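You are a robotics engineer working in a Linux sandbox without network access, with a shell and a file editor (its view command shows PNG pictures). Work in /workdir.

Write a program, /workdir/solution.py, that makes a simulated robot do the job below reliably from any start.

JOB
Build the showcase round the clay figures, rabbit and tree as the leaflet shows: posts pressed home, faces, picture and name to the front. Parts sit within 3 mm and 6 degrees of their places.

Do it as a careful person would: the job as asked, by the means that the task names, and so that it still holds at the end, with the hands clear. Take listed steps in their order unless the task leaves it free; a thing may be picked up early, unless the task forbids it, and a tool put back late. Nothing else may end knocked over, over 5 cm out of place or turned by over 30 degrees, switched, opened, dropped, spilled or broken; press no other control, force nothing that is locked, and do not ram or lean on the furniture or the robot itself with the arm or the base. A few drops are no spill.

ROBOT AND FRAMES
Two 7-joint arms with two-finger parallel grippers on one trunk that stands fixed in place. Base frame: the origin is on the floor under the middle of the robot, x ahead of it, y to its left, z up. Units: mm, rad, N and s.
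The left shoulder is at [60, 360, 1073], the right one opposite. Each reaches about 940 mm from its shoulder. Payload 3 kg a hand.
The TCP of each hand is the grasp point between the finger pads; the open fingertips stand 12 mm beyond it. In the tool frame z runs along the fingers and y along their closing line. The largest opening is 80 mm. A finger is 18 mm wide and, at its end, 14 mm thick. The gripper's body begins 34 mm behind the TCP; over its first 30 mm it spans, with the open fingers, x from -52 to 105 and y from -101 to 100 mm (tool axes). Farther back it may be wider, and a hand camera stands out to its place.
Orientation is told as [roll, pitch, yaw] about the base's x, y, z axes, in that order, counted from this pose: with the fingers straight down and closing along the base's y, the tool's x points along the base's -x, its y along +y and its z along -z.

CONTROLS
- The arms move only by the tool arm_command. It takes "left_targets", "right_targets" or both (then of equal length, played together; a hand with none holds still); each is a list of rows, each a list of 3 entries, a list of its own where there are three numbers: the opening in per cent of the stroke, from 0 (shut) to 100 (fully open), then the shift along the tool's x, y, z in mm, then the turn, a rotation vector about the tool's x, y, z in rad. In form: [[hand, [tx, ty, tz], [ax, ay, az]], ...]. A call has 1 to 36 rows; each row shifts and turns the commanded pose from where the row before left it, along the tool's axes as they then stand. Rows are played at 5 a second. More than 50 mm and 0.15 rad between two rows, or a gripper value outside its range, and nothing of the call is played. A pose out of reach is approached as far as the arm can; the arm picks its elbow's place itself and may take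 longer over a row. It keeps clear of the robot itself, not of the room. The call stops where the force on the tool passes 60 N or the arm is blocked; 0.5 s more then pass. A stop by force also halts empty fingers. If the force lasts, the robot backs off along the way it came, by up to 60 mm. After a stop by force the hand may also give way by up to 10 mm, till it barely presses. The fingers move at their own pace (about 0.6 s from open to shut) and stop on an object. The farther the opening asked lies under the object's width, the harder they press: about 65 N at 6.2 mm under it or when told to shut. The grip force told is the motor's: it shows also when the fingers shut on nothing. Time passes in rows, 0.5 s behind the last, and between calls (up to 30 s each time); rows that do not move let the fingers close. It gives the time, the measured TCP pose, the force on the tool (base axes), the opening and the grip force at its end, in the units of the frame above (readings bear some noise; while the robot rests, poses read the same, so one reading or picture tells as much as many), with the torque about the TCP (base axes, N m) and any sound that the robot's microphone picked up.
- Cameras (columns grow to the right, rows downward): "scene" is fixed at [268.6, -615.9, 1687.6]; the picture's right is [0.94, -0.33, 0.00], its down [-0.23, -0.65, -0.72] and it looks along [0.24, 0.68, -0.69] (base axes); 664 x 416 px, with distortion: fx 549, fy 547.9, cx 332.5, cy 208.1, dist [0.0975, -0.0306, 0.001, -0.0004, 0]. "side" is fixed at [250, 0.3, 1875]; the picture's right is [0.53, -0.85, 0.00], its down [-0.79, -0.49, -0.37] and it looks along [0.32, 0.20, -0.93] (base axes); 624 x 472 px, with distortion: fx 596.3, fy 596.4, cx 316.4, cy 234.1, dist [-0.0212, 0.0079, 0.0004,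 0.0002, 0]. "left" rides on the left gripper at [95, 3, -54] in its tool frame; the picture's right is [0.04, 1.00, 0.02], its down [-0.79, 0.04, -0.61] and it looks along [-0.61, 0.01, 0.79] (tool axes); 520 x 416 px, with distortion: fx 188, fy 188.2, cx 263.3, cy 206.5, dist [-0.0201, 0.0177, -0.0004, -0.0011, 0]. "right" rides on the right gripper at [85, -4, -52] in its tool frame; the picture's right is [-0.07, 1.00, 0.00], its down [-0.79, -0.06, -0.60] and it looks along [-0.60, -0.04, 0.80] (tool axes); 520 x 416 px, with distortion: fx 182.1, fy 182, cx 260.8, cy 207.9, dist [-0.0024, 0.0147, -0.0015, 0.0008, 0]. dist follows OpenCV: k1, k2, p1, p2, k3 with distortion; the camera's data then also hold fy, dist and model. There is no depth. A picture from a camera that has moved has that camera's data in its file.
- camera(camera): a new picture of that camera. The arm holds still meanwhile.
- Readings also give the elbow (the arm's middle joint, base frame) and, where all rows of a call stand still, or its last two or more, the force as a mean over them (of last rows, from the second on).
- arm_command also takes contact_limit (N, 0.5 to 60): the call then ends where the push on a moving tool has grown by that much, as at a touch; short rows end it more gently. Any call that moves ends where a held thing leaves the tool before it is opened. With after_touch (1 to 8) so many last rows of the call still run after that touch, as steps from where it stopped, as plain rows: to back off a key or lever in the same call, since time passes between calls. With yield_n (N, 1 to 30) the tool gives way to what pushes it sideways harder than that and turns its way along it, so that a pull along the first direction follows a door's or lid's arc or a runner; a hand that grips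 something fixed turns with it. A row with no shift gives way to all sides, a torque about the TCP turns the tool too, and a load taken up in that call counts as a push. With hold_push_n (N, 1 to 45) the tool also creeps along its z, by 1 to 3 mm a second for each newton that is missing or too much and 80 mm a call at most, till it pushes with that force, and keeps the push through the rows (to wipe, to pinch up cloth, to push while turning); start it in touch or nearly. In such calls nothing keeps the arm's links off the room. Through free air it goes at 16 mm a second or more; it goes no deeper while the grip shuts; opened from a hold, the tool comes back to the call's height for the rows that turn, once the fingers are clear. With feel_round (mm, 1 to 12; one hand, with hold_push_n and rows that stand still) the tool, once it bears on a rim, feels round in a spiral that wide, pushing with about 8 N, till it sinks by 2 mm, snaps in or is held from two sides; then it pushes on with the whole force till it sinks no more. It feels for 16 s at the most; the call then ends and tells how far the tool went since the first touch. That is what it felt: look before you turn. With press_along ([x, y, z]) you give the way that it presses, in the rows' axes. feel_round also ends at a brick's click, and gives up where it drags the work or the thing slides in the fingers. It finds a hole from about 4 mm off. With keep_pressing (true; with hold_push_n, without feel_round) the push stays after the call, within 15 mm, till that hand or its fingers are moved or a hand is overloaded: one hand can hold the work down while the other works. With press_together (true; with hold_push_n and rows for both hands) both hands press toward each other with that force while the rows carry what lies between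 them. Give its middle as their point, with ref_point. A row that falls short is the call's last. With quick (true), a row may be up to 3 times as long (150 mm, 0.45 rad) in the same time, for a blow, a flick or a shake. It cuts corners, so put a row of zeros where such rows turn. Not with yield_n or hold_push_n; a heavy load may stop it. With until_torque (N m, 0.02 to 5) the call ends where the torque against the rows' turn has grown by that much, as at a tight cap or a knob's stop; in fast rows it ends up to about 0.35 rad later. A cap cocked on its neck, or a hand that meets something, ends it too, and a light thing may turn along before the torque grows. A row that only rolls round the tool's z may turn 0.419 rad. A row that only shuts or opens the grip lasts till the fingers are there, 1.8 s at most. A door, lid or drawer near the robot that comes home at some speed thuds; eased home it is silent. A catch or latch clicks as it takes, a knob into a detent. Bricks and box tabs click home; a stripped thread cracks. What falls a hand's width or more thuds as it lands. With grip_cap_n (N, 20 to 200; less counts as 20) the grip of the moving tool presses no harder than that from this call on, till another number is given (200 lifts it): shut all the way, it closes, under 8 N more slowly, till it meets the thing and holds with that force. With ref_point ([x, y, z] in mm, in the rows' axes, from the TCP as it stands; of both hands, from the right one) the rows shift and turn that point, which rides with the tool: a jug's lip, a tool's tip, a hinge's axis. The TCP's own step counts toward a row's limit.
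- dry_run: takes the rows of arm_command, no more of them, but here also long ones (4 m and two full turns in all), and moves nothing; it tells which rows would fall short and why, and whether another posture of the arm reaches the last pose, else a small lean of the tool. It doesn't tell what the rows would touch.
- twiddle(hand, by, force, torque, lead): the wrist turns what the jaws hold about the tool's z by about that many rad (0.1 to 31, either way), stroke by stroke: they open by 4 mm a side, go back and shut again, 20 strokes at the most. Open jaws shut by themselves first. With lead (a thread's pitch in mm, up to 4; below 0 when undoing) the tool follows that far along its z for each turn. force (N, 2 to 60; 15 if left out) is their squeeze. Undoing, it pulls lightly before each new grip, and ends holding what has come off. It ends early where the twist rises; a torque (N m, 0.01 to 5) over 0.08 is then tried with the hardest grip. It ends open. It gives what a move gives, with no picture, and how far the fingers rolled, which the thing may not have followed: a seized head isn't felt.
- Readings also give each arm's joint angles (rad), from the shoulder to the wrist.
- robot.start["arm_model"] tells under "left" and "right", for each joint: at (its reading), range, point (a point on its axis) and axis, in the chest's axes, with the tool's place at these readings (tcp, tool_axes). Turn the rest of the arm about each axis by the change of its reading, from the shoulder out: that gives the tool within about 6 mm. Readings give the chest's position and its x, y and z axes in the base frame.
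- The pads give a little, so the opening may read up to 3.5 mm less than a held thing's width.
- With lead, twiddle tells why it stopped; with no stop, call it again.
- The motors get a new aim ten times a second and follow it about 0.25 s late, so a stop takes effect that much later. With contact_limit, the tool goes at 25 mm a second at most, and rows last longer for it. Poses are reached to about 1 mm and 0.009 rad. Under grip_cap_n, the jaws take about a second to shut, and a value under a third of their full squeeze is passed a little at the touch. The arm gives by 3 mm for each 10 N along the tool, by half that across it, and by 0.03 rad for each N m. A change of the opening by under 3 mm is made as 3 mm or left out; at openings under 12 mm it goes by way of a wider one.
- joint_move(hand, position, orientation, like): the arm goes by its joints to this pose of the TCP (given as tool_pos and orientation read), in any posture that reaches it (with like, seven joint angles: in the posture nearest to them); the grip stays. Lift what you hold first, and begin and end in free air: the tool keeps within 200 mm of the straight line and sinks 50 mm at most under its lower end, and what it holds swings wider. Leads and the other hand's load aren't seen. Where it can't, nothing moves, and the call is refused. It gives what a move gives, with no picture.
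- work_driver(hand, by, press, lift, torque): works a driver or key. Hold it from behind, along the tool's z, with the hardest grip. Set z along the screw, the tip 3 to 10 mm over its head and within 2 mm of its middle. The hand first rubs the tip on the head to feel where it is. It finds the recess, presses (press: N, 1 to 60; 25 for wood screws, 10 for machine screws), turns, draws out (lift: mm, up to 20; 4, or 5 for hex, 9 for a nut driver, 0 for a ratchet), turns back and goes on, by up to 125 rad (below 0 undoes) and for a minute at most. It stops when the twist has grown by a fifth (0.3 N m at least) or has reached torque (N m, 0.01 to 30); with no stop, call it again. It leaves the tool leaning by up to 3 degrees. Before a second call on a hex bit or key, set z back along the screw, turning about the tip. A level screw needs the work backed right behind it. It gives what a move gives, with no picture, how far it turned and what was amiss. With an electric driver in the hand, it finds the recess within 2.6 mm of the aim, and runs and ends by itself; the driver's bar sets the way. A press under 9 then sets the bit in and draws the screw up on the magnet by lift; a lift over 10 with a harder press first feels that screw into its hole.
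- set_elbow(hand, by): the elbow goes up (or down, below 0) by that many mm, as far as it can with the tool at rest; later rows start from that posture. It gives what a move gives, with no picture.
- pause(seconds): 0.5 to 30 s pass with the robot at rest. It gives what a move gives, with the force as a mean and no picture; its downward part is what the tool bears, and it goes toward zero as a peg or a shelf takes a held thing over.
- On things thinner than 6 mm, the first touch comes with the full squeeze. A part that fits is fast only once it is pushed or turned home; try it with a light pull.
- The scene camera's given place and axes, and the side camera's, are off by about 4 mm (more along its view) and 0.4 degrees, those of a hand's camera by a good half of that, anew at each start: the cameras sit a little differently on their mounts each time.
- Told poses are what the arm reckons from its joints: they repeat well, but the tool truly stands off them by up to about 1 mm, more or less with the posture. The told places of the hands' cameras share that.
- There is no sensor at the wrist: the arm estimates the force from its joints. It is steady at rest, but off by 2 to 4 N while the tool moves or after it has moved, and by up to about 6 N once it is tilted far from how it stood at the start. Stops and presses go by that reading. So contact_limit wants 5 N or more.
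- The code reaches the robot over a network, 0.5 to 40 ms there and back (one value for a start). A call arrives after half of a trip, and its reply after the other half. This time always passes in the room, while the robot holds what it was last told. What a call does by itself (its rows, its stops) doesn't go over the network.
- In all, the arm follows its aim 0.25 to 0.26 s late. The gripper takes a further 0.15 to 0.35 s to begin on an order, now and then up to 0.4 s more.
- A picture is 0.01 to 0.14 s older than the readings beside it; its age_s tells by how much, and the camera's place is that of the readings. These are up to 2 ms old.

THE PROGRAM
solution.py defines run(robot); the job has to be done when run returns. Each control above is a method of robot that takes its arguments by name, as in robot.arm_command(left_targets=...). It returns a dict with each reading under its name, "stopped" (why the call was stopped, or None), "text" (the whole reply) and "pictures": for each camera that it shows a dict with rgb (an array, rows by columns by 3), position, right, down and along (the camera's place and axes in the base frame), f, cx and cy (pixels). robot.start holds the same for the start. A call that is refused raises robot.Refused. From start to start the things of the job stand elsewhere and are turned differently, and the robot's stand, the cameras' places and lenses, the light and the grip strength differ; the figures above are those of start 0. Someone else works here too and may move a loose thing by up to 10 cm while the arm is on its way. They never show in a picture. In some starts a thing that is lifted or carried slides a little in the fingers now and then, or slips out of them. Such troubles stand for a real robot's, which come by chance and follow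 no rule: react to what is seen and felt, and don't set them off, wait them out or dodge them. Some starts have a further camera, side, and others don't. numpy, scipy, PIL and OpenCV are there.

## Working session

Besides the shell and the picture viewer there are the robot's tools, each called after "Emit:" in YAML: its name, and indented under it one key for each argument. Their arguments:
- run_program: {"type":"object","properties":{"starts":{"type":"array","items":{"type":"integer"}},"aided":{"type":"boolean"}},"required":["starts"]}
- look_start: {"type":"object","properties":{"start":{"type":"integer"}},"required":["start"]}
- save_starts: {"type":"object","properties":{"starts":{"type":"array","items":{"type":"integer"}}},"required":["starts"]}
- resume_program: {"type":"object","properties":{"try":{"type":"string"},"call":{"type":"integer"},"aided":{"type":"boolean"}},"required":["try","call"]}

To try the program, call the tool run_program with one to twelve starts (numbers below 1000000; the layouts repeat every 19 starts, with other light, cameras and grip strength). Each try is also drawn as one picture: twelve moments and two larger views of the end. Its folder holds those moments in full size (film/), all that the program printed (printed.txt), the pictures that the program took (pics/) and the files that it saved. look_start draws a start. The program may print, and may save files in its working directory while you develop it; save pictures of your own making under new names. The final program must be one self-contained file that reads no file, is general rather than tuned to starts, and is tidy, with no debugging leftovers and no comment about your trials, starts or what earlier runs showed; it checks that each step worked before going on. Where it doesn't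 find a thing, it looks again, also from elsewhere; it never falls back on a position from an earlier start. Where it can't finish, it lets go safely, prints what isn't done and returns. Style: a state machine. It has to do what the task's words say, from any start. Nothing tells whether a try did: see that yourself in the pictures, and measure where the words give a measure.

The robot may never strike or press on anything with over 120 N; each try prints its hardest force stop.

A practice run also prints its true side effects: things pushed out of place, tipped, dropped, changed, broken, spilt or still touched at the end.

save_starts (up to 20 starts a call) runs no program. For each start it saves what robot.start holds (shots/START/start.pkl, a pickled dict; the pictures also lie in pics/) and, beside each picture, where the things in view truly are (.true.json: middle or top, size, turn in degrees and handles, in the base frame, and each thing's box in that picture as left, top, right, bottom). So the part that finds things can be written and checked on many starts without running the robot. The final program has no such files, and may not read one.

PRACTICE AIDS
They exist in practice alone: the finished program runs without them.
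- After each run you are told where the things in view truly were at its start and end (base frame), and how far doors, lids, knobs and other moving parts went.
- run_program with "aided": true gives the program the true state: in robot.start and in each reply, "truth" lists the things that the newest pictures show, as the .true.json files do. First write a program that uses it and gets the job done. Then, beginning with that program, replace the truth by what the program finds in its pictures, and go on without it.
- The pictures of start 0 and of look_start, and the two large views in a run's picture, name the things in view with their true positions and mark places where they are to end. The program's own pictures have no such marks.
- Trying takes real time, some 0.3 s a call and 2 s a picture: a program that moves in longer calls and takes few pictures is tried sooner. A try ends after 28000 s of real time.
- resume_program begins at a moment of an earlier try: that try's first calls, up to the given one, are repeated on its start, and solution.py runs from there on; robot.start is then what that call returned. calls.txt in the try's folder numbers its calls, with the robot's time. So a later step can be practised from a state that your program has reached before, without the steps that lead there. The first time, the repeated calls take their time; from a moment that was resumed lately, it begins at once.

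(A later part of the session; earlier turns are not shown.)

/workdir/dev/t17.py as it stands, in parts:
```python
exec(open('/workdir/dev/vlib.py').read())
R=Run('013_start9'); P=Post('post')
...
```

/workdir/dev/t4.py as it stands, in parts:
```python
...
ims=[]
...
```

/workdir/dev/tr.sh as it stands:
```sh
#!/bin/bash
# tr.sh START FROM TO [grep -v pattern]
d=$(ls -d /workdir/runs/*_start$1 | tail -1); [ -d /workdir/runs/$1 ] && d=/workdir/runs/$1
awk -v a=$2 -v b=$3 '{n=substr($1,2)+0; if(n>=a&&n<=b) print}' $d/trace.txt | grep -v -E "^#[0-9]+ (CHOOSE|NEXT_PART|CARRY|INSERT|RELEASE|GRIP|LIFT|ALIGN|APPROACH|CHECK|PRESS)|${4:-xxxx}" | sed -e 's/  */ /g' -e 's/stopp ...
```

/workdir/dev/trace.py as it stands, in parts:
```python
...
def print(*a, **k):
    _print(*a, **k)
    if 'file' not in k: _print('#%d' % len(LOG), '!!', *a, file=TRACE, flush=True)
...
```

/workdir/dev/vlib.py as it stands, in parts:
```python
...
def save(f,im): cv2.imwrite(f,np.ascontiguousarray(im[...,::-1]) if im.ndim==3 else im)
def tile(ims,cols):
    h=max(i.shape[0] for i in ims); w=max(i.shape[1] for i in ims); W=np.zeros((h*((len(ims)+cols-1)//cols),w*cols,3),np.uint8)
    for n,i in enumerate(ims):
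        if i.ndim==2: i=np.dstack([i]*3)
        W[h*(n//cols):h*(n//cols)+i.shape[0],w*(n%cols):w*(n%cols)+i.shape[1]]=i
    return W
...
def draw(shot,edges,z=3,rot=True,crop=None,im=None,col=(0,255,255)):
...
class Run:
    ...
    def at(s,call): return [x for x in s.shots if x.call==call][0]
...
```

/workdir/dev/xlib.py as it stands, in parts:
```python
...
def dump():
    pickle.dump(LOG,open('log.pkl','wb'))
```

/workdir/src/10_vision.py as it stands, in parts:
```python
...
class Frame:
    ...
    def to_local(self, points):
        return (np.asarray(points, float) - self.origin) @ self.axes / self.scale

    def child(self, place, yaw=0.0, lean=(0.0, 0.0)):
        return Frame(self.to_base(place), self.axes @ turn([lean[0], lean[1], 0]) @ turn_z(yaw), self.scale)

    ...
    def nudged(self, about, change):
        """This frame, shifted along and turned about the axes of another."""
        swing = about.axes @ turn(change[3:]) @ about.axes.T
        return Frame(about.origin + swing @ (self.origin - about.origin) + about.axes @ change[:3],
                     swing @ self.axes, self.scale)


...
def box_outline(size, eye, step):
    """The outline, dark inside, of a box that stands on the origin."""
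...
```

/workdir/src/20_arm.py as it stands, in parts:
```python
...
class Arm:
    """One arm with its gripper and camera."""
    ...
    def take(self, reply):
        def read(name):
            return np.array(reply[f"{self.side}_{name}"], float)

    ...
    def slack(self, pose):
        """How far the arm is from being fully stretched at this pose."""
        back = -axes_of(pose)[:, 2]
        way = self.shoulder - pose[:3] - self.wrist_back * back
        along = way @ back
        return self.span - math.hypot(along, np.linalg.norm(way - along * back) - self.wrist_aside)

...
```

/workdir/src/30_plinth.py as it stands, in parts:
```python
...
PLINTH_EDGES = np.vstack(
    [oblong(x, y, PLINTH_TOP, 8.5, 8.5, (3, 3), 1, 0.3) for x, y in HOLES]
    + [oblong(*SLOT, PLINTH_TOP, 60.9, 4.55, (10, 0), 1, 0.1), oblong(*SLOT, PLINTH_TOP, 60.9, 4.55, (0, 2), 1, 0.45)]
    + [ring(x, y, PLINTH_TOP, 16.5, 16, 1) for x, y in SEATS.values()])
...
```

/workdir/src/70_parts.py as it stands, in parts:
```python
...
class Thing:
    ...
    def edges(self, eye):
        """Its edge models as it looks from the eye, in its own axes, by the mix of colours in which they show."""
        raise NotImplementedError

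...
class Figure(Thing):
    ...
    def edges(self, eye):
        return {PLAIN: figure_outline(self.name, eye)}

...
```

```bash
cd /workdir; dev/tr.sh 12 399 500 'opening' | cut -c1-130 | head -50; echo; dev/tr.sh 9 363 470 'opening' | cut -c1-130 | head -64
```

```text
#399 measure narrow pane 3 s0.23 (-73.4 8.9 22.1) y89.8 t0.6 d0.9 blue -0.04 | true (-75.0 8.8 22.1) y89 t0
#399 !! lax: the narrow pane is not where it was put
#399 FIND wide pane t=798
#403 search wide pane s0.41 (-195.4 134.7 3.4) y0.7 t5.1 cpu 0.7 | true (-195.7 139.8 2.1) y0 t5
#409 measure wide pane 3 s0.39 (-196.0 135.1 2.9) y0.3 t5.0 d0.8 blue 0.01 | true (-195.7 139.8 2.1) y0 t5
#409 plan right (np.float64(50.0), 0, 90) yaw 90 pitch 0.60 goal (0.1 -40.3 22.5) y-0.1 t0.1 room [9.97 4.4 ] slack [ 8. 227.] twi
#414 !! Setback: the right arm did not get there (it fell short)
#414 RECOVER 
#417 FIND wide pane t=836
#422 measure wide pane 2 s0.38 (-195.8 133.0 2.8) y-1.2 t1.9 d2.0 blue 0.15 | true (-196.0 135.5 2.1) y-1 t0
#428 measure wide pane 3 s0.39 (-195.8 135.4 2.3) y-0.4 t0.2 d2.2 blue -0.11 | true (-196.0 135.5 2.1) y-1 t0
#428 plan right (np.float64(50.0), 0, 90) yaw 90 pitch 0.60 goal (0.1 -40.3 22.5) y-0.1 t0.1 room [9.9 4.4] slack [ 10. 227.] twis
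#437 held wide pane s0.00 shift [-0. 0. 0.] turn [0. 0. 0.] (-195.8 135.1 42.2) y-0.5 t2.8 | true (-195.0 132.6 44.9) y-1 t3
#439 held wide pane s0.00 shift [-0. -0. 0.] turn [0. 0. 0.] (0.6 -41.5 149.1) y0.1 t0.1 | true (1.4 -41.8 152.0) y0 t0
#439 measure plinth 1 s0.58 (0.5 -0.5 0.4) y-0.3 t0.1 d0.4 | true (0.4 -1.4 0.7) y-1 t0
#441 play 7.0 h98.58 [ 50.52 -40.99 215.98] F [1.8 0.5 0.7] g 2.8 
#443 play 7.0 h-2.62 [ 48.48 -40.38 109.67] F [-0.1 -1.1 3.3] g 2.8 stop 16
#453 measure wide pane 3 s0.33 (0.4 -37.5 20.3) y-0.3 t0.5 d3.1 blue -0.02 | true (-0.8 -41.2 22.8) y-1 t0
#453 measure plinth 3 s0.59 (0.2 -0.6 0.6) y-0.3 t0.1 d0.4 | true (0.4 -1.4 0.7) y-1 t0
#453 plan right (np.float64(0.0), 0, 90) yaw 90 pitch 0.00 goal (-0.0 -40.6 22.6) y-0.3 t0.1 room [ 9.48 12.92] slack [161. 164.] 
#461 held wide pane s0.00 shift [0. 0. 0.] turn [0. 0. 0.] (0.5 -37.9 61.2) y-0.3 t0.1 | true (-1.4 -38.1 63.8) y-1 t0
#463 held wide pane s0.00 shift [ 0. -0. 0.] turn [0. 0. 0.] (-0.7 -40.7 149.6) y-0.2 t0.1 | true (-1.9 -41.4 152.0) y-1 t0
#463 measure plinth 1 s0.54 (0.5 1.8 0.6) y-0.3 t0.0 d2.3 | true (-0.1 1.7 0.7) y-1 t0
#465 play 7.0 h99.09 [ -0.41 -38.14 216.61] F [-0.3 0.5 -0.7] g 2.8 
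#467 play 7.0 h-2.11 [ 0.42 -38.08 110.3 ] F [1.9 0.1 3.4] g 2.8 
#476 measure wide pane 3 s0.33 (0.1 -35.0 20.1) y-0.4 t0.3 d2.6 blue -0.02 | true (-1.4 -38.1 22.8) y-1 t0
#476 measure plinth 3 s0.58 (0.1 2.0 0.6) y-0.3 t0.0 d0.4 | true (-0.1 1.7 0.7) y-1 t0
#476 plan right (np.float64(0.0), 0, 90) yaw 90 pitch 0.00 goal (-0.2 -38.0 22.5) y-0.3 t0.0 room [ 7.26 10.43] slack [159. 162.] 
#484 held wide pane s0.00 shift [0. 0. 0.] turn [0. 0. 0.] (0.8 -35.4 61.9) y-0.3 t0.3 | true (-0.7 -35.8 63.8) y-1 t0
#486 held wide pane s0.00 shift [0. 0. 0.] turn [0. 0. 0.] (-0.5 -37.9 150.1) y-0.3 t0.2 | true (-2.4 -38.3 152.0) y-1 t0
#486 measure plinth 1 s0.54 (0.1 4.6 0.5) y-0.4 t0.0 d2.4 | true (-0.5 3.7 0.7) y-1 t0
#488 play 7.0 h98.96 [ -0.02 -35.61 216.4 ] F [-0.1 -0.5 0.4] g 2.8 
#490 play 7.0 h-2.04 [ 0.18 -35.02 110.3 ] F [-0.9 0. 3.2] g 2.8 
#499 measure wide pane 3 s0.31 (-1.5 -34.0 22.0) y-0.4 t0.5 d2.4 blue -0.02 | true (-1.8 -36.0 22.8) y-1 t0
#499 measure plinth 3 s0.57 (-0.1 4.6 0.5) y-0.4 t0.0 d0.2 | true (-0.5 3.7 0.7) y-1 t0
#499 FIND lid t=1008

#363 measure post 2 s0.66 (-72.8 58.4 22.2) y-2.3 t0.1 d0.5 | true (-72.4 58.7 11.2) y179 t0
#363 measure plinth 2 s0.75 (0.8 -3.6 0.0) y-1.5 t0.0 d1.0 | true (1.4 -3.2 -0.8) y-1 t0
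#363 FIND post t=698
#368 search post s0.66 (227.5 135.3 13.9) y6.4 t0.1 cpu 1.8 | true (227.2 135.8 3.9) y-172 t0
#372 measure post 2 s0.66 (227.8 135.4 14.1) y7.5 t0.1 d0.3 | true (227.2 135.8 3.9) y-172 t0
#372 plan right (0, 0, 78) yaw 90 pitch 0.00 goal (77.3 54.4 22.0) y-1.5 t0.0 room [10.04 8.3 ] slack [46. 64.] twist [0.64 0.27]
#374 measure post 1 s0.38 (227.2 135.9 13.6) y7.9 t0.2 d0.9 | true (227.2 135.8 3.9) y-172 t0
#381 held post s0.55 shift [ 0.22 -0.05 -0.59] turn [-0.01 1.93 -0. ] (230.9 135.6 58.6) y7.5 t2.2 | true (228.3 135.5 47.3) y-172
#383 held post s0.63 shift [-0.09 -0.02 -0.15] turn [ 0.01 -0.58 -0. ] (75.9 54.7 61.1) y-1.5 t0.8 | true (77.0 54.7 49.4) y179 t2
#383 measure plinth 1 s0.73 (1.3 -3.8 0.2) y-1.4 t0.0 d0.5 | true (1.1 -3.4 -0.5) y-1 t0
#385 play 7.0 h13.05 [ 77.35 54.52 113.58] F [1.6 3.8 0.1] g 14.7 
#386 play 15.0 h8.75 [ 78.11 54.9 108.92] F [ 1.1 2.6 -0.1] g 14.7 stop 8 
#387 play 15.0 h2.35 [ 76.87 54.85 101.97] F [0.7 1.5 1.4] g 14.7 stop 9 
#388 play 15.0 h2.35 [ 76.75 55.77 101.97] F [-2.1 -1.6 14.9] g 14.7 
#389 play 30 h-1.75 [77.13 56.47 97.52] F [ 2.6 2.7 -4.4] g 14.7 snap stop 10
#390 play 30 h-4.25 [77.31 56.76 94.81] F [4.8 1.8 0.4] g 14.7 stop 11
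#391 play 30 h-4.35 [77.03 56.49 94.7 ] F [2.9 1.3 1.2] g 14.7 stop 9 
#398 measure post 2 s0.61 (79.5 56.1 19.6) y-2.8 t0.1 d2.8 | true (79.3 55.3 11.5) y178 t0
#398 measure plinth 2 s0.76 (2.8 -2.2 0.3) y-1.3 t0.0 d2.0 | true (2.4 -2.6 -0.5) y-1 t0
#398 plan right (0, 0, 78) yaw 90 pitch 0.00 goal (79.1 56.0 22.3) y-1.3 t0.0 room [9.54 9.97] slack [63. 63.] twist [0.25 0.28]
#400 measure post 1 s0.68 (78.3 55.7 21.2) y-0.8 t0.1 d1.9 | true (79.3 55.3 11.5) y178 t0
#407 held post s0.65 shift [ 0.63 -0.31 23.01] turn [ 0.14 1.6 -0.01] (83.2 55.9 38.8) y-2.7 t1.9 | true (85.1 56.2 33.2) y177 t2
#407 !! Setback: the post has slid in the fingers
#407 RECOVER 
#410 play 7.0 h12.38 [ 79.15 56.1 138.76] F [ 1.9 1.9 -3.8] g 14.5 
#411 play 15.0 h-4.92 [ 80.84 56.6 119.99] F [ 3.3 -1.2 4. ] g 14.5 
#414 FIND post t=791
#418 measure post 2 s0.65 (84.5 56.6 21.3) y-2.5 t0.1 d4.9 | true (85.1 56.2 11.5) y178 t0
#422 measure post 2 s0.63 (85.0 55.9 22.3) y-3.0 t0.1 d1.2 | true (85.1 56.2 11.5) y178 t0
#422 plan right (0, 0, 78) yaw 90 pitch 0.00 goal (79.1 56.0 22.3) y-1.3 t0.0 room [14.58 9.97] slack [66. 63.] twist [0.26 0.28]
#424 measure post 1 s0.69 (84.2 56.0 22.2) y-2.0 t0.1 d0.7 | true (85.1 56.2 11.5) y178 t0
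#431 held post s0.68 shift [-0.43 -0.09 0. ] turn [ 0.06 0.2 -0.01] (85.3 56.3 65.5) y-3.1 t0.3 | true (85.1 56.2 56.0) y177 t0
#433 held post s0.67 shift [-0.27 -0.01 0.17] turn [ 0.09 0.39 -0. ] (80.0 56.7 59.5) y-1.2 t0.6 | true (79.6 56.4 49.4) y179 t1
#433 measure plinth 1 s0.13 (0.0 6.2 0.2) y2.1 t0.0 d8.1 | true (4.8 -2.0 35.3) y-1 t1
#435 play 7.0 h12.83 [ 79.9 55.93 114.45] F [ 1.5 3.4 -4.8] g 14.7 
#436 play 15.0 h-0.77 [79.92 56.49 99.69] F [ 0. -0.4 7.1] g 14.7 
#437 play 30 h-0.67 [79.9 57.83 99.8 ] F [ 3. 0.9 -1.1] g 14.7 stop 10
#438 play 30 h-0.87 [79.76 56.75 99.58] F [0.2 0.8 2. ] g 14.7 stop 10
#439 play 30 h-0.77 [80.15 56.99 99.69] F [ 2.3 -0.4 -0.4] g 14.7 stop 10
#440 play 42 h-1.07 [79.46 57.37 99.37] F [ 3.1 0.2 -0.5] g 14.7 stop 13
#441 play 42 h-1.07 [78.89 56.84 99.37] F [2.1 3.3 1.3] g 14.7 stop 14
#442 play 55 h-6.47 [77.85 58.09 93.51] F [-6.6 -6.5 43.2] g 14.7 
#449 measure post 2 s0.60 (82.6 55.8 15.7) y-2.0 t0.1 d6.8 | true (82.8 55.6 11.5) y179 t0
#449 measure plinth 2 s0.77 (6.4 -2.8 0.3) y-1.0 t0.0 d3.4 | true (6.6 -3.6 -0.5) y-1 t0
#449 plan right (0, 0, 78) yaw 90 pitch 0.00 goal (82.4 55.9 22.3) y-1.0 t0.0 room [12.86 13.15] slack [65. 65.] twist [0.27 0.29]
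#451 measure post 1 s0.65 (80.2 55.2 15.7) y0.2 t0.1 d2.3 | true (82.8 55.6 11.5) y179 t0
#458 held post s0.66 shift [-0.32 -0.05 -0.63] turn [-0.02 -1.91 -0.01] (79.7 55.5 60.4) y-2.0 t1.9 | true (82.7 55.6 54.9) y178 t
#460 held post s0.66 shift [ 0.15 -0.02 -0.49] turn [ 0.03 0.17 -0. ] (82.8 55.9 61.4) y-1.2 t0.2 | true (84.0 56.4 54.9) y179 t2
#460 measure plinth 1 s0.21 (3.7 2.7 0.3) y-4.5 t0.0 d5.6 | true (10.0 -3.3 36.4) y-1 t2
#462 play 7.0 h13.67 [ 82.22 55.84 113.91] F [ 1.6 2. -6.4] g 14.7 
#463 play 15.0 h-2.33 [83.55 57.21 96.55] F [ 3.2 -1.6 3.2] g 14.7 
#464 play 30 h-4.13 [81.86 57.15 94.59] F [ 1.5 -0.2 -2.6] g 14.7 stop 11
#465 play 30 h-4.33 [81.85 56.15 94.37] F [ 4.1 1.9 -1.9] g 14.7 stop 9 
#466 play 42 h-4.63 [81.89 57.26 94.05] F [2.3 1.9 1.4] g 14.7 stop 13
#467 play 42 h-4.73 [82.38 57.93 93.94] F [2.4 0. 1.7] g 14.7 stop 13
#468 play 55 h-5.93 [81.18 58.54 92.64] F [ -9.3 -15.7 51.8] g 14.7 
```

```bash
cd /workdir && export OMP_NUM_THREADS=1
cat > dev/t18.py <<'EOF'
exec(open('/workdir/dev/vlib.py').read())
R=Run('014_start12')
class Rb: start=R.start
Ar=Arm(Rb,'right')
for i in list(range(409,415))+list(range(428,435)):
    n,kw,r=R.log[i]
    if n!='arm_command' : continue
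    Ar.take(r); print(i,'L' if 'left_targets' in kw else 'R',Ar.pose,'slack %.1f'%Ar.slack(Ar.pose),r['right_joint angles'],[l[:200] for l in r['text'].split('\n') if not l.startswith(('left','right','chest','time'))])
print(R.start['arm_model']['right']['range'])
# shrink this huge log for later use
D=pickle.load(open('runs/014_start12/log.pkl','rb')); D['log']=D['log'][:700]; D['shots']=[d for d in D['shots'] if d['call']<700]; pickle.dump(D,open('runs/014_start12/log.pkl','wb'))
EOF
python dev/t18.py 2>&1 | cut -c1-330; df -h . | tail -1
cat > dev/t19.py <<'EOF'
exec(open('/workdir/dev/vlib.py').read())
R=Run('014_start15'); ims=[]
for c in (50,368,469,482,501,525):
    sh=R.at(c); st=[s for s in R.notes['states'] if s['call']<=c][-1]; P=sh.board.child((0.3,0.4,0) if c>100 else (0,0,0))
    ims.append(draw(sh,P.edges(np.vstack([PLINTH_EDGES,box_outline((180,150,22),P.to_local(sh.place),12)])),z=2)[100:,100:-100])
save('v/a.png',cv2.resize(tile(ims,3),None,fx=.7,fy=.7,interpolation=cv2.INTER_AREA))
EOF
python dev/t19.py
```

```text
/dev/vda        252G  4.4G   77G   6% /
```

View /workdir/v/a.png

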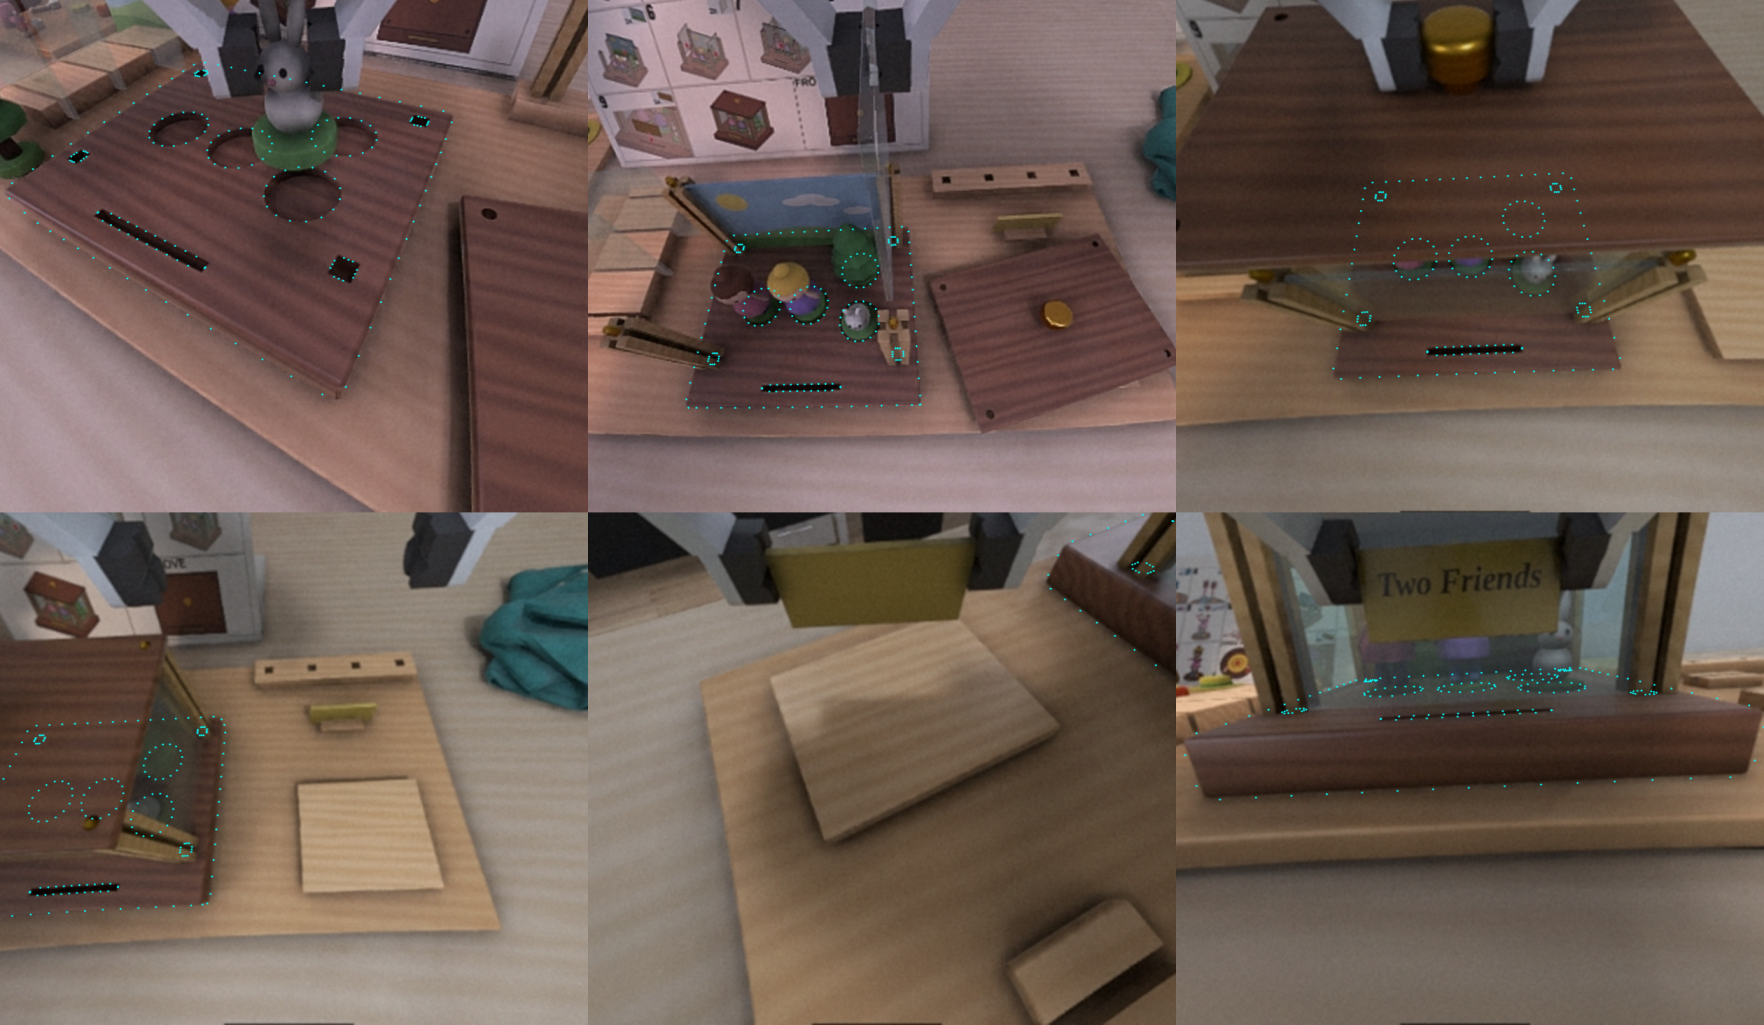

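```bash
cd /workdir && cat build.sh && wc -l src/* && cat src/00_head* src/10_vision*
```

```text
#!/bin/bash
# build.sh            -> final program;  build.sh dev/x.py ... -> with logging and extra files
cd /workdir
if [ $# -eq 0 ]; then cat src/*.py > solution.py; else cat src/*.py "$@" dev/log.py > solution.py; fi
python -m py_compile solution.py && wc -l solution.py
   11 src/00_head.py
  254 src/10_vision.py
  199 src/20_arm.py
  109 src/30_plinth.py
   45 src/40_survey.py
  108 src/50_plan.py
  130 src/60_figures.py
  378 src/70_parts.py
  103 src/80_bench.py
  200 src/90_job.py
 1537 total
"""Builds the showcase round the clay figures in the leaflet's order, guided by the hands' cameras and by touch."""

import copy
import itertools
import math
from collections import namedtuple

import cv2
import numpy as np
from scipy import ndimage

# ---------------------------------------------------------------- pictures


def turn(vector):
    """Rotation matrix of a rotation vector."""
    return cv2.Rodrigues(np.asarray(vector, float))[0]


def turn_z(angle):
    c, s = math.cos(angle), math.sin(angle)
    return np.array([[c, -s, 0.0], [s, c, 0.0], [0.0, 0.0, 1.0]])


def wrap(angle, period=2 * math.pi):
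    return (angle + period / 2) % period - period / 2


def unit(vectors):
    return vectors / np.maximum(np.linalg.norm(vectors, axis=-1, keepdims=True), 1e-9)


class Frame:
    """Where a thing stands: its origin and axes in the base frame, and its size against the drawing's."""

    def __init__(self, origin, axes, scale=1.0):
        self.origin, self.axes, self.scale = np.array(origin, float), np.array(axes, float), scale

    @property
    def yaw(self):
        return math.atan2(self.axes[1, 0], self.axes[0, 0])

    def to_base(self, points):
        return self.origin + self.scale * np.asarray(points, float) @ self.axes.T

    def to_local(self, points):
        return (np.asarray(points, float) - self.origin) @ self.axes / self.scale

    def child(self, place, yaw=0.0, lean=(0.0, 0.0)):
        return Frame(self.to_base(place), self.axes @ turn([lean[0], lean[1], 0]) @ turn_z(yaw), self.scale)

    def carry(self, inner):
        """The frame that is given in this one's axes, in the base frame."""
        return Frame(self.to_base(inner.origin), self.axes @ inner.axes, self.scale * inner.scale)

    def inverse(self):
        return Frame(self.to_local(np.zeros(3)), self.axes.T, 1 / self.scale)

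    def sees(self, other):
        """The other frame in this one's axes."""
        return self.inverse().carry(other)

    def edges(self, rows):
        return np.c_[self.to_base(rows[:, :3]), rows[:, 3:6] @ self.axes.T, rows[:, 6:9] @ self.axes.T]

    def shifted(self, way):
        return Frame(self.origin + way, self.axes, self.scale)

    def nudged(self, about, change):
        """This frame, shifted along and turned about the axes of another."""
        swing = about.axes @ turn(change[3:]) @ about.axes.T
        return Frame(about.origin + swing @ (self.origin - about.origin) + about.axes @ change[:3],
                     swing @ self.axes, self.scale)


LEVEL = Frame(np.zeros(3), np.eye(3))


class Shot:
    """A picture with its camera. fix corrects the told place and axes, in the camera's axes."""

    def __init__(self, picture, fix=None):
        self.rgb = np.asarray(picture["rgb"], np.float32)
        u, _, vt = np.linalg.svd([picture["right"], picture["down"], picture["along"]])
        self.told_axes = u @ vt
        self.told_place = np.array(picture["position"], float)
        self.focal = np.array([picture["f"], picture.get("fy", picture["f"])], float)
        self.centre = np.array([picture["cx"], picture["cy"]], float)
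        self.dist = np.array(picture.get("dist", np.zeros(5)), float)
        self.free = np.ones(self.rgb.shape[:2], np.uint8)
        self.tool, self.opening, self.tone, self.maps = None, None, None, {}
        self.correct(np.zeros(6) if fix is None else fix)

    def correct(self, fix):
        self.place = self.told_place + self.told_axes.T @ fix[:3]
        self.axes = turn(fix[3:6]) @ self.told_axes

    def without(self, body):
        """This shot with what the body covers left out."""
        other = copy.copy(self)
        other.free, other.maps = self.free.copy(), {}
        cv2.fillConvexPoly(other.free, cv2.convexHull(np.rint(self.project(body)).astype(np.int32)), 0)
        return other

    def filtered(self, mix):
        """This shot in one tone, mixed from the logarithms of its colours."""
        if mix is None:
            return self
        if mix not in self.maps:
            tone = np.log(cv2.GaussianBlur(self.rgb, (0, 0), 0.6) + 20) @ np.array(mix, np.float32)
            other = self.maps[mix] = copy.copy(self)
            other.rgb, other.maps = 100 * np.exp(np.clip(tone - np.median(tone), -2, 1))[..., None], {}
        return self.maps[mix]

    def light(self, blur):
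        if blur not in self.maps:
            self.maps[blur] = np.log(cv2.GaussianBlur(self.rgb, (0, 0), blur) + 20).reshape(self.rgb.shape)
        return self.maps[blur]

    def project(self, points):
        q = (np.asarray(points, float) - self.place) @ self.axes.T
        depth = np.maximum(q[..., 2], 1.0)
        x, y = np.clip(q[..., 0] / depth, -3, 3), np.clip(q[..., 1] / depth, -3, 3)
        k1, k2, p1, p2, k3 = self.dist
        r = np.minimum(x * x + y * y, 4.0)
        gain = 1 + r * (k1 + r * (k2 + r * k3))
        u = x * gain + 2 * p1 * x * y + p2 * (r + 2 * x * x)
        v = y * gain + p1 * (r + 2 * y * y) + 2 * p2 * x * y
        return np.stack([u, v], -1) * self.focal + self.centre

    def rays(self, pixels):
        matrix = np.array([[self.focal[0], 0, self.centre[0]], [0, self.focal[1], self.centre[1]], [0, 0, 1]])
        flat = cv2.undistortPoints(np.asarray(pixels, float).reshape(-1, 1, 2), matrix, self.dist)[:, 0]
        return unit(np.c_[flat, np.ones(len(flat))] @ self.axes)

    def holds(self, pixels):
        """Which pixels lie in the picture."""
        return np.all((pixels >= 2) & (pixels < np.array(self.free.shape[::-1]) - 3), -1)

    def shows(self, pixels):
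        """Which pixels lie in the picture and are not covered by the hand."""
        inside = self.holds(pixels)
        at = np.rint(pixels * inside[..., None]).astype(int)
        return inside & (self.free[at[..., 1], at[..., 0]] > 0)

    def sample(self, pixels, image=None):
        image = self.rgb if image is None else image
        flat = np.asarray(pixels, np.float32).reshape(-1, 2)
        padded = np.zeros((-(-len(flat) // 1024) * 1024, 2), np.float32)
        padded[:len(flat)] = flat
        out = cv2.remap(image, padded.reshape(-1, 1024, 2), None, cv2.INTER_CUBIC, borderMode=cv2.BORDER_REPLICATE)
        return out.reshape((-1,) + image.shape[2:])[:len(flat)].reshape(pixels.shape[:-1] + image.shape[2:])


# An edge model is an array with a row for each point: its place, the edge's direction there,
# and a direction toward the darker side (zero where that is not known).


def line(a, b, count, dark=(0, 0, 0), trim=0.08):
    a, b = np.asarray(a, float), np.asarray(b, float)
    t = np.linspace(trim, 1 - trim, count)[:, None]
    return np.c_[a + t * (b - a), np.tile(np.r_[unit(b - a), dark], (count, 1))]


def oblong(x, y, z, width, depth, counts, dark_inside=0, trim=0.08):
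    w, d = width / 2, depth / 2
    rows = []
    for s in (-1, 1):
        rows.append(line((x - w, y + s * d, z), (x + w, y + s * d, z), counts[0], (0, -s * dark_inside, 0), trim))
        rows.append(line((x + s * w, y - d, z), (x + s * w, y + d, z), counts[1], (-s * dark_inside, 0, 0), trim))
    return np.vstack(rows)


def ring(x, y, z, radius, count, dark_inside=0):
    a = (np.arange(count) + 0.5) * 2 * math.pi / count
    out = np.c_[np.cos(a), np.sin(a), np.zeros(count)]
    return np.c_[(x, y, z) + radius * out, -out[:, 1], out[:, 0], out[:, 2], -dark_inside * out]


def box_outline(size, eye, step):
    """The outline, dark inside, of a box that stands on the origin."""
    half, middle, rows = np.array(size) / 2, np.array([0, 0, size[2] / 2]), []
    for axis, s, t in itertools.product(range(3), (-1, 1), (-1, 1)):
        along, first, second = np.roll(np.eye(3), -axis, 0) * [[1], [s], [t]]
        centre = middle + (first + second) * half
        if ((eye - centre) @ first > 0) != ((eye - centre) @ second > 0):
            count = math.ceil(size[axis] / step)
            rows.append(line(centre - along * half, centre + along * half, count, -first - second, 0.5 / count))
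    return np.vstack(rows)


def in_picture(shot, edges):
    """The edges' pixels, their directions along and across, and the sign of their dark side."""
    at = shot.project(edges[:, :3])
    along = unit(shot.project(edges[:, :3] + 0.5 * edges[:, 3:6]) - at)
    across = np.c_[-along[:, 1], along[:, 0]]
    dark = shot.project(edges[:, :3] + 0.5 * edges[:, 6:9]) - at
    return at, along, across, np.sign(np.round(np.sum(dark * across, 1), 3))


def edge_votes(shot, edges, shifts, width):
    """How clearly the edges show at each shift, summed over them, and how many of them are in view."""
    _, _, across, sign = in_picture(shot, edges)
    pixels, light = shot.project(edges[:, :3] + shifts[:, None]), shot.light(0.55 * width)
    step = shot.sample(pixels - width * across, light) - shot.sample(pixels + width * across, light)
    step = np.where(sign == 0, np.sqrt(np.mean(step ** 2, 2)), sign * step.mean(2))
    seen = shot.shows(pixels)
    return np.sum(step / (np.abs(step) + 0.12) * seen, 1), seen.sum(1)


def find_edges(shot, edges, reach):
    """Looks across each model edge for the picture's edge: normals, places and whether one was found."""
    at, along, across, sign = in_picture(shot, edges)
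    steps = np.arange(-reach - 1.5, reach + 1.6, 0.5)
    spots = at[:, None, None] + steps[:, None, None] * across[:, None, None]
    profile = shot.sample(spots + np.array([-1.2, 0, 1.2])[:, None] * along[:, None, None]).mean(2)
    slope = (profile[:, 4:] + profile[:, 3:-1] - profile[:, 1:-3] - profile[:, :-4]) / 3
    steps = steps[2:-2]
    strength = np.where(sign[:, None] == 0, np.sqrt((slope ** 2).mean(2)), -sign[:, None] * slope.mean(2))
    mid = strength[:, 1:-1]
    peaks = np.where((mid >= strength[:, :-2]) & (mid > strength[:, 2:]), mid, 0)
    best = np.argmax(peaks * np.exp(-0.5 * (steps[1:-1] / reach) ** 2), 1)
    rows = np.arange(len(at))
    a, b, c = (strength[rows, best + i] for i in range(3))
    shift = steps[best + 1] + 0.25 * np.clip((c - a) / np.maximum(2 * b - a - c, 1e-6), -1, 1)
    found = (peaks[rows, best] > 2.0) & shot.holds(at)
    return across, at + shift[:, None] * across, found


Fit = namedtuple("Fit", "x share rms spread")


def fit_edges(shots, model, start, spread, reaches=(5, 3, 2), visible=None, prior=None):
    """Fits the numbers of model(x, shot) to the edges in the shots; spread says how far each may stray."""
    x, spread = np.array(start, float), np.array(spread, float)
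    prior = x.copy() if prior is None else np.array(prior, float)
    for reach in reaches:
        targets, wanted = [], 0
        for shot in shots:
            edges = model(x, shot)
            across, place, found = find_edges(shot, edges, reach)
            pixels = shot.project(edges[:, :3])
            seen = shot.shows(pixels) if visible is None else shot.holds(pixels) & visible(x, shot, edges)
            wanted += seen.sum()
            targets.append((across, place, found & seen))

        def misses(values):
            parts = []
            for shot, (across, place, use) in zip(shots, targets):
                points = model(values, shot)[use, :3]
                parts.append(np.sum((shot.project(points) - place[use]) * across[use], 1))
            return np.concatenate(parts)

        miss = misses(x)
        jacobian = np.array([misses(x + step) - miss for step in np.diag(spread * 1e-3)]).T * 1e3
        change = np.zeros(len(x))
        for width in (reach, reach / 2, reach / 4, reach / 5):
            weight = 1 / (1 + ((miss + jacobian @ change) / width) ** 2) ** 2
            normal = jacobian.T @ (jacobian * weight[:, None]) + np.eye(len(x))
            change = -np.linalg.solve(normal, jacobian.T @ (weight * miss) + (x - prior) / spread)
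        x = x + change * spread
    miss = misses(x)
    good = np.abs(miss) < 0.8
    rms = float(np.sqrt(np.mean(miss[good] ** 2))) if good.any() else 9.0
    return Fit(x, good.sum() / max(wanted, 12), rms, np.sqrt(np.diag(np.linalg.inv(normal))) * spread)
```

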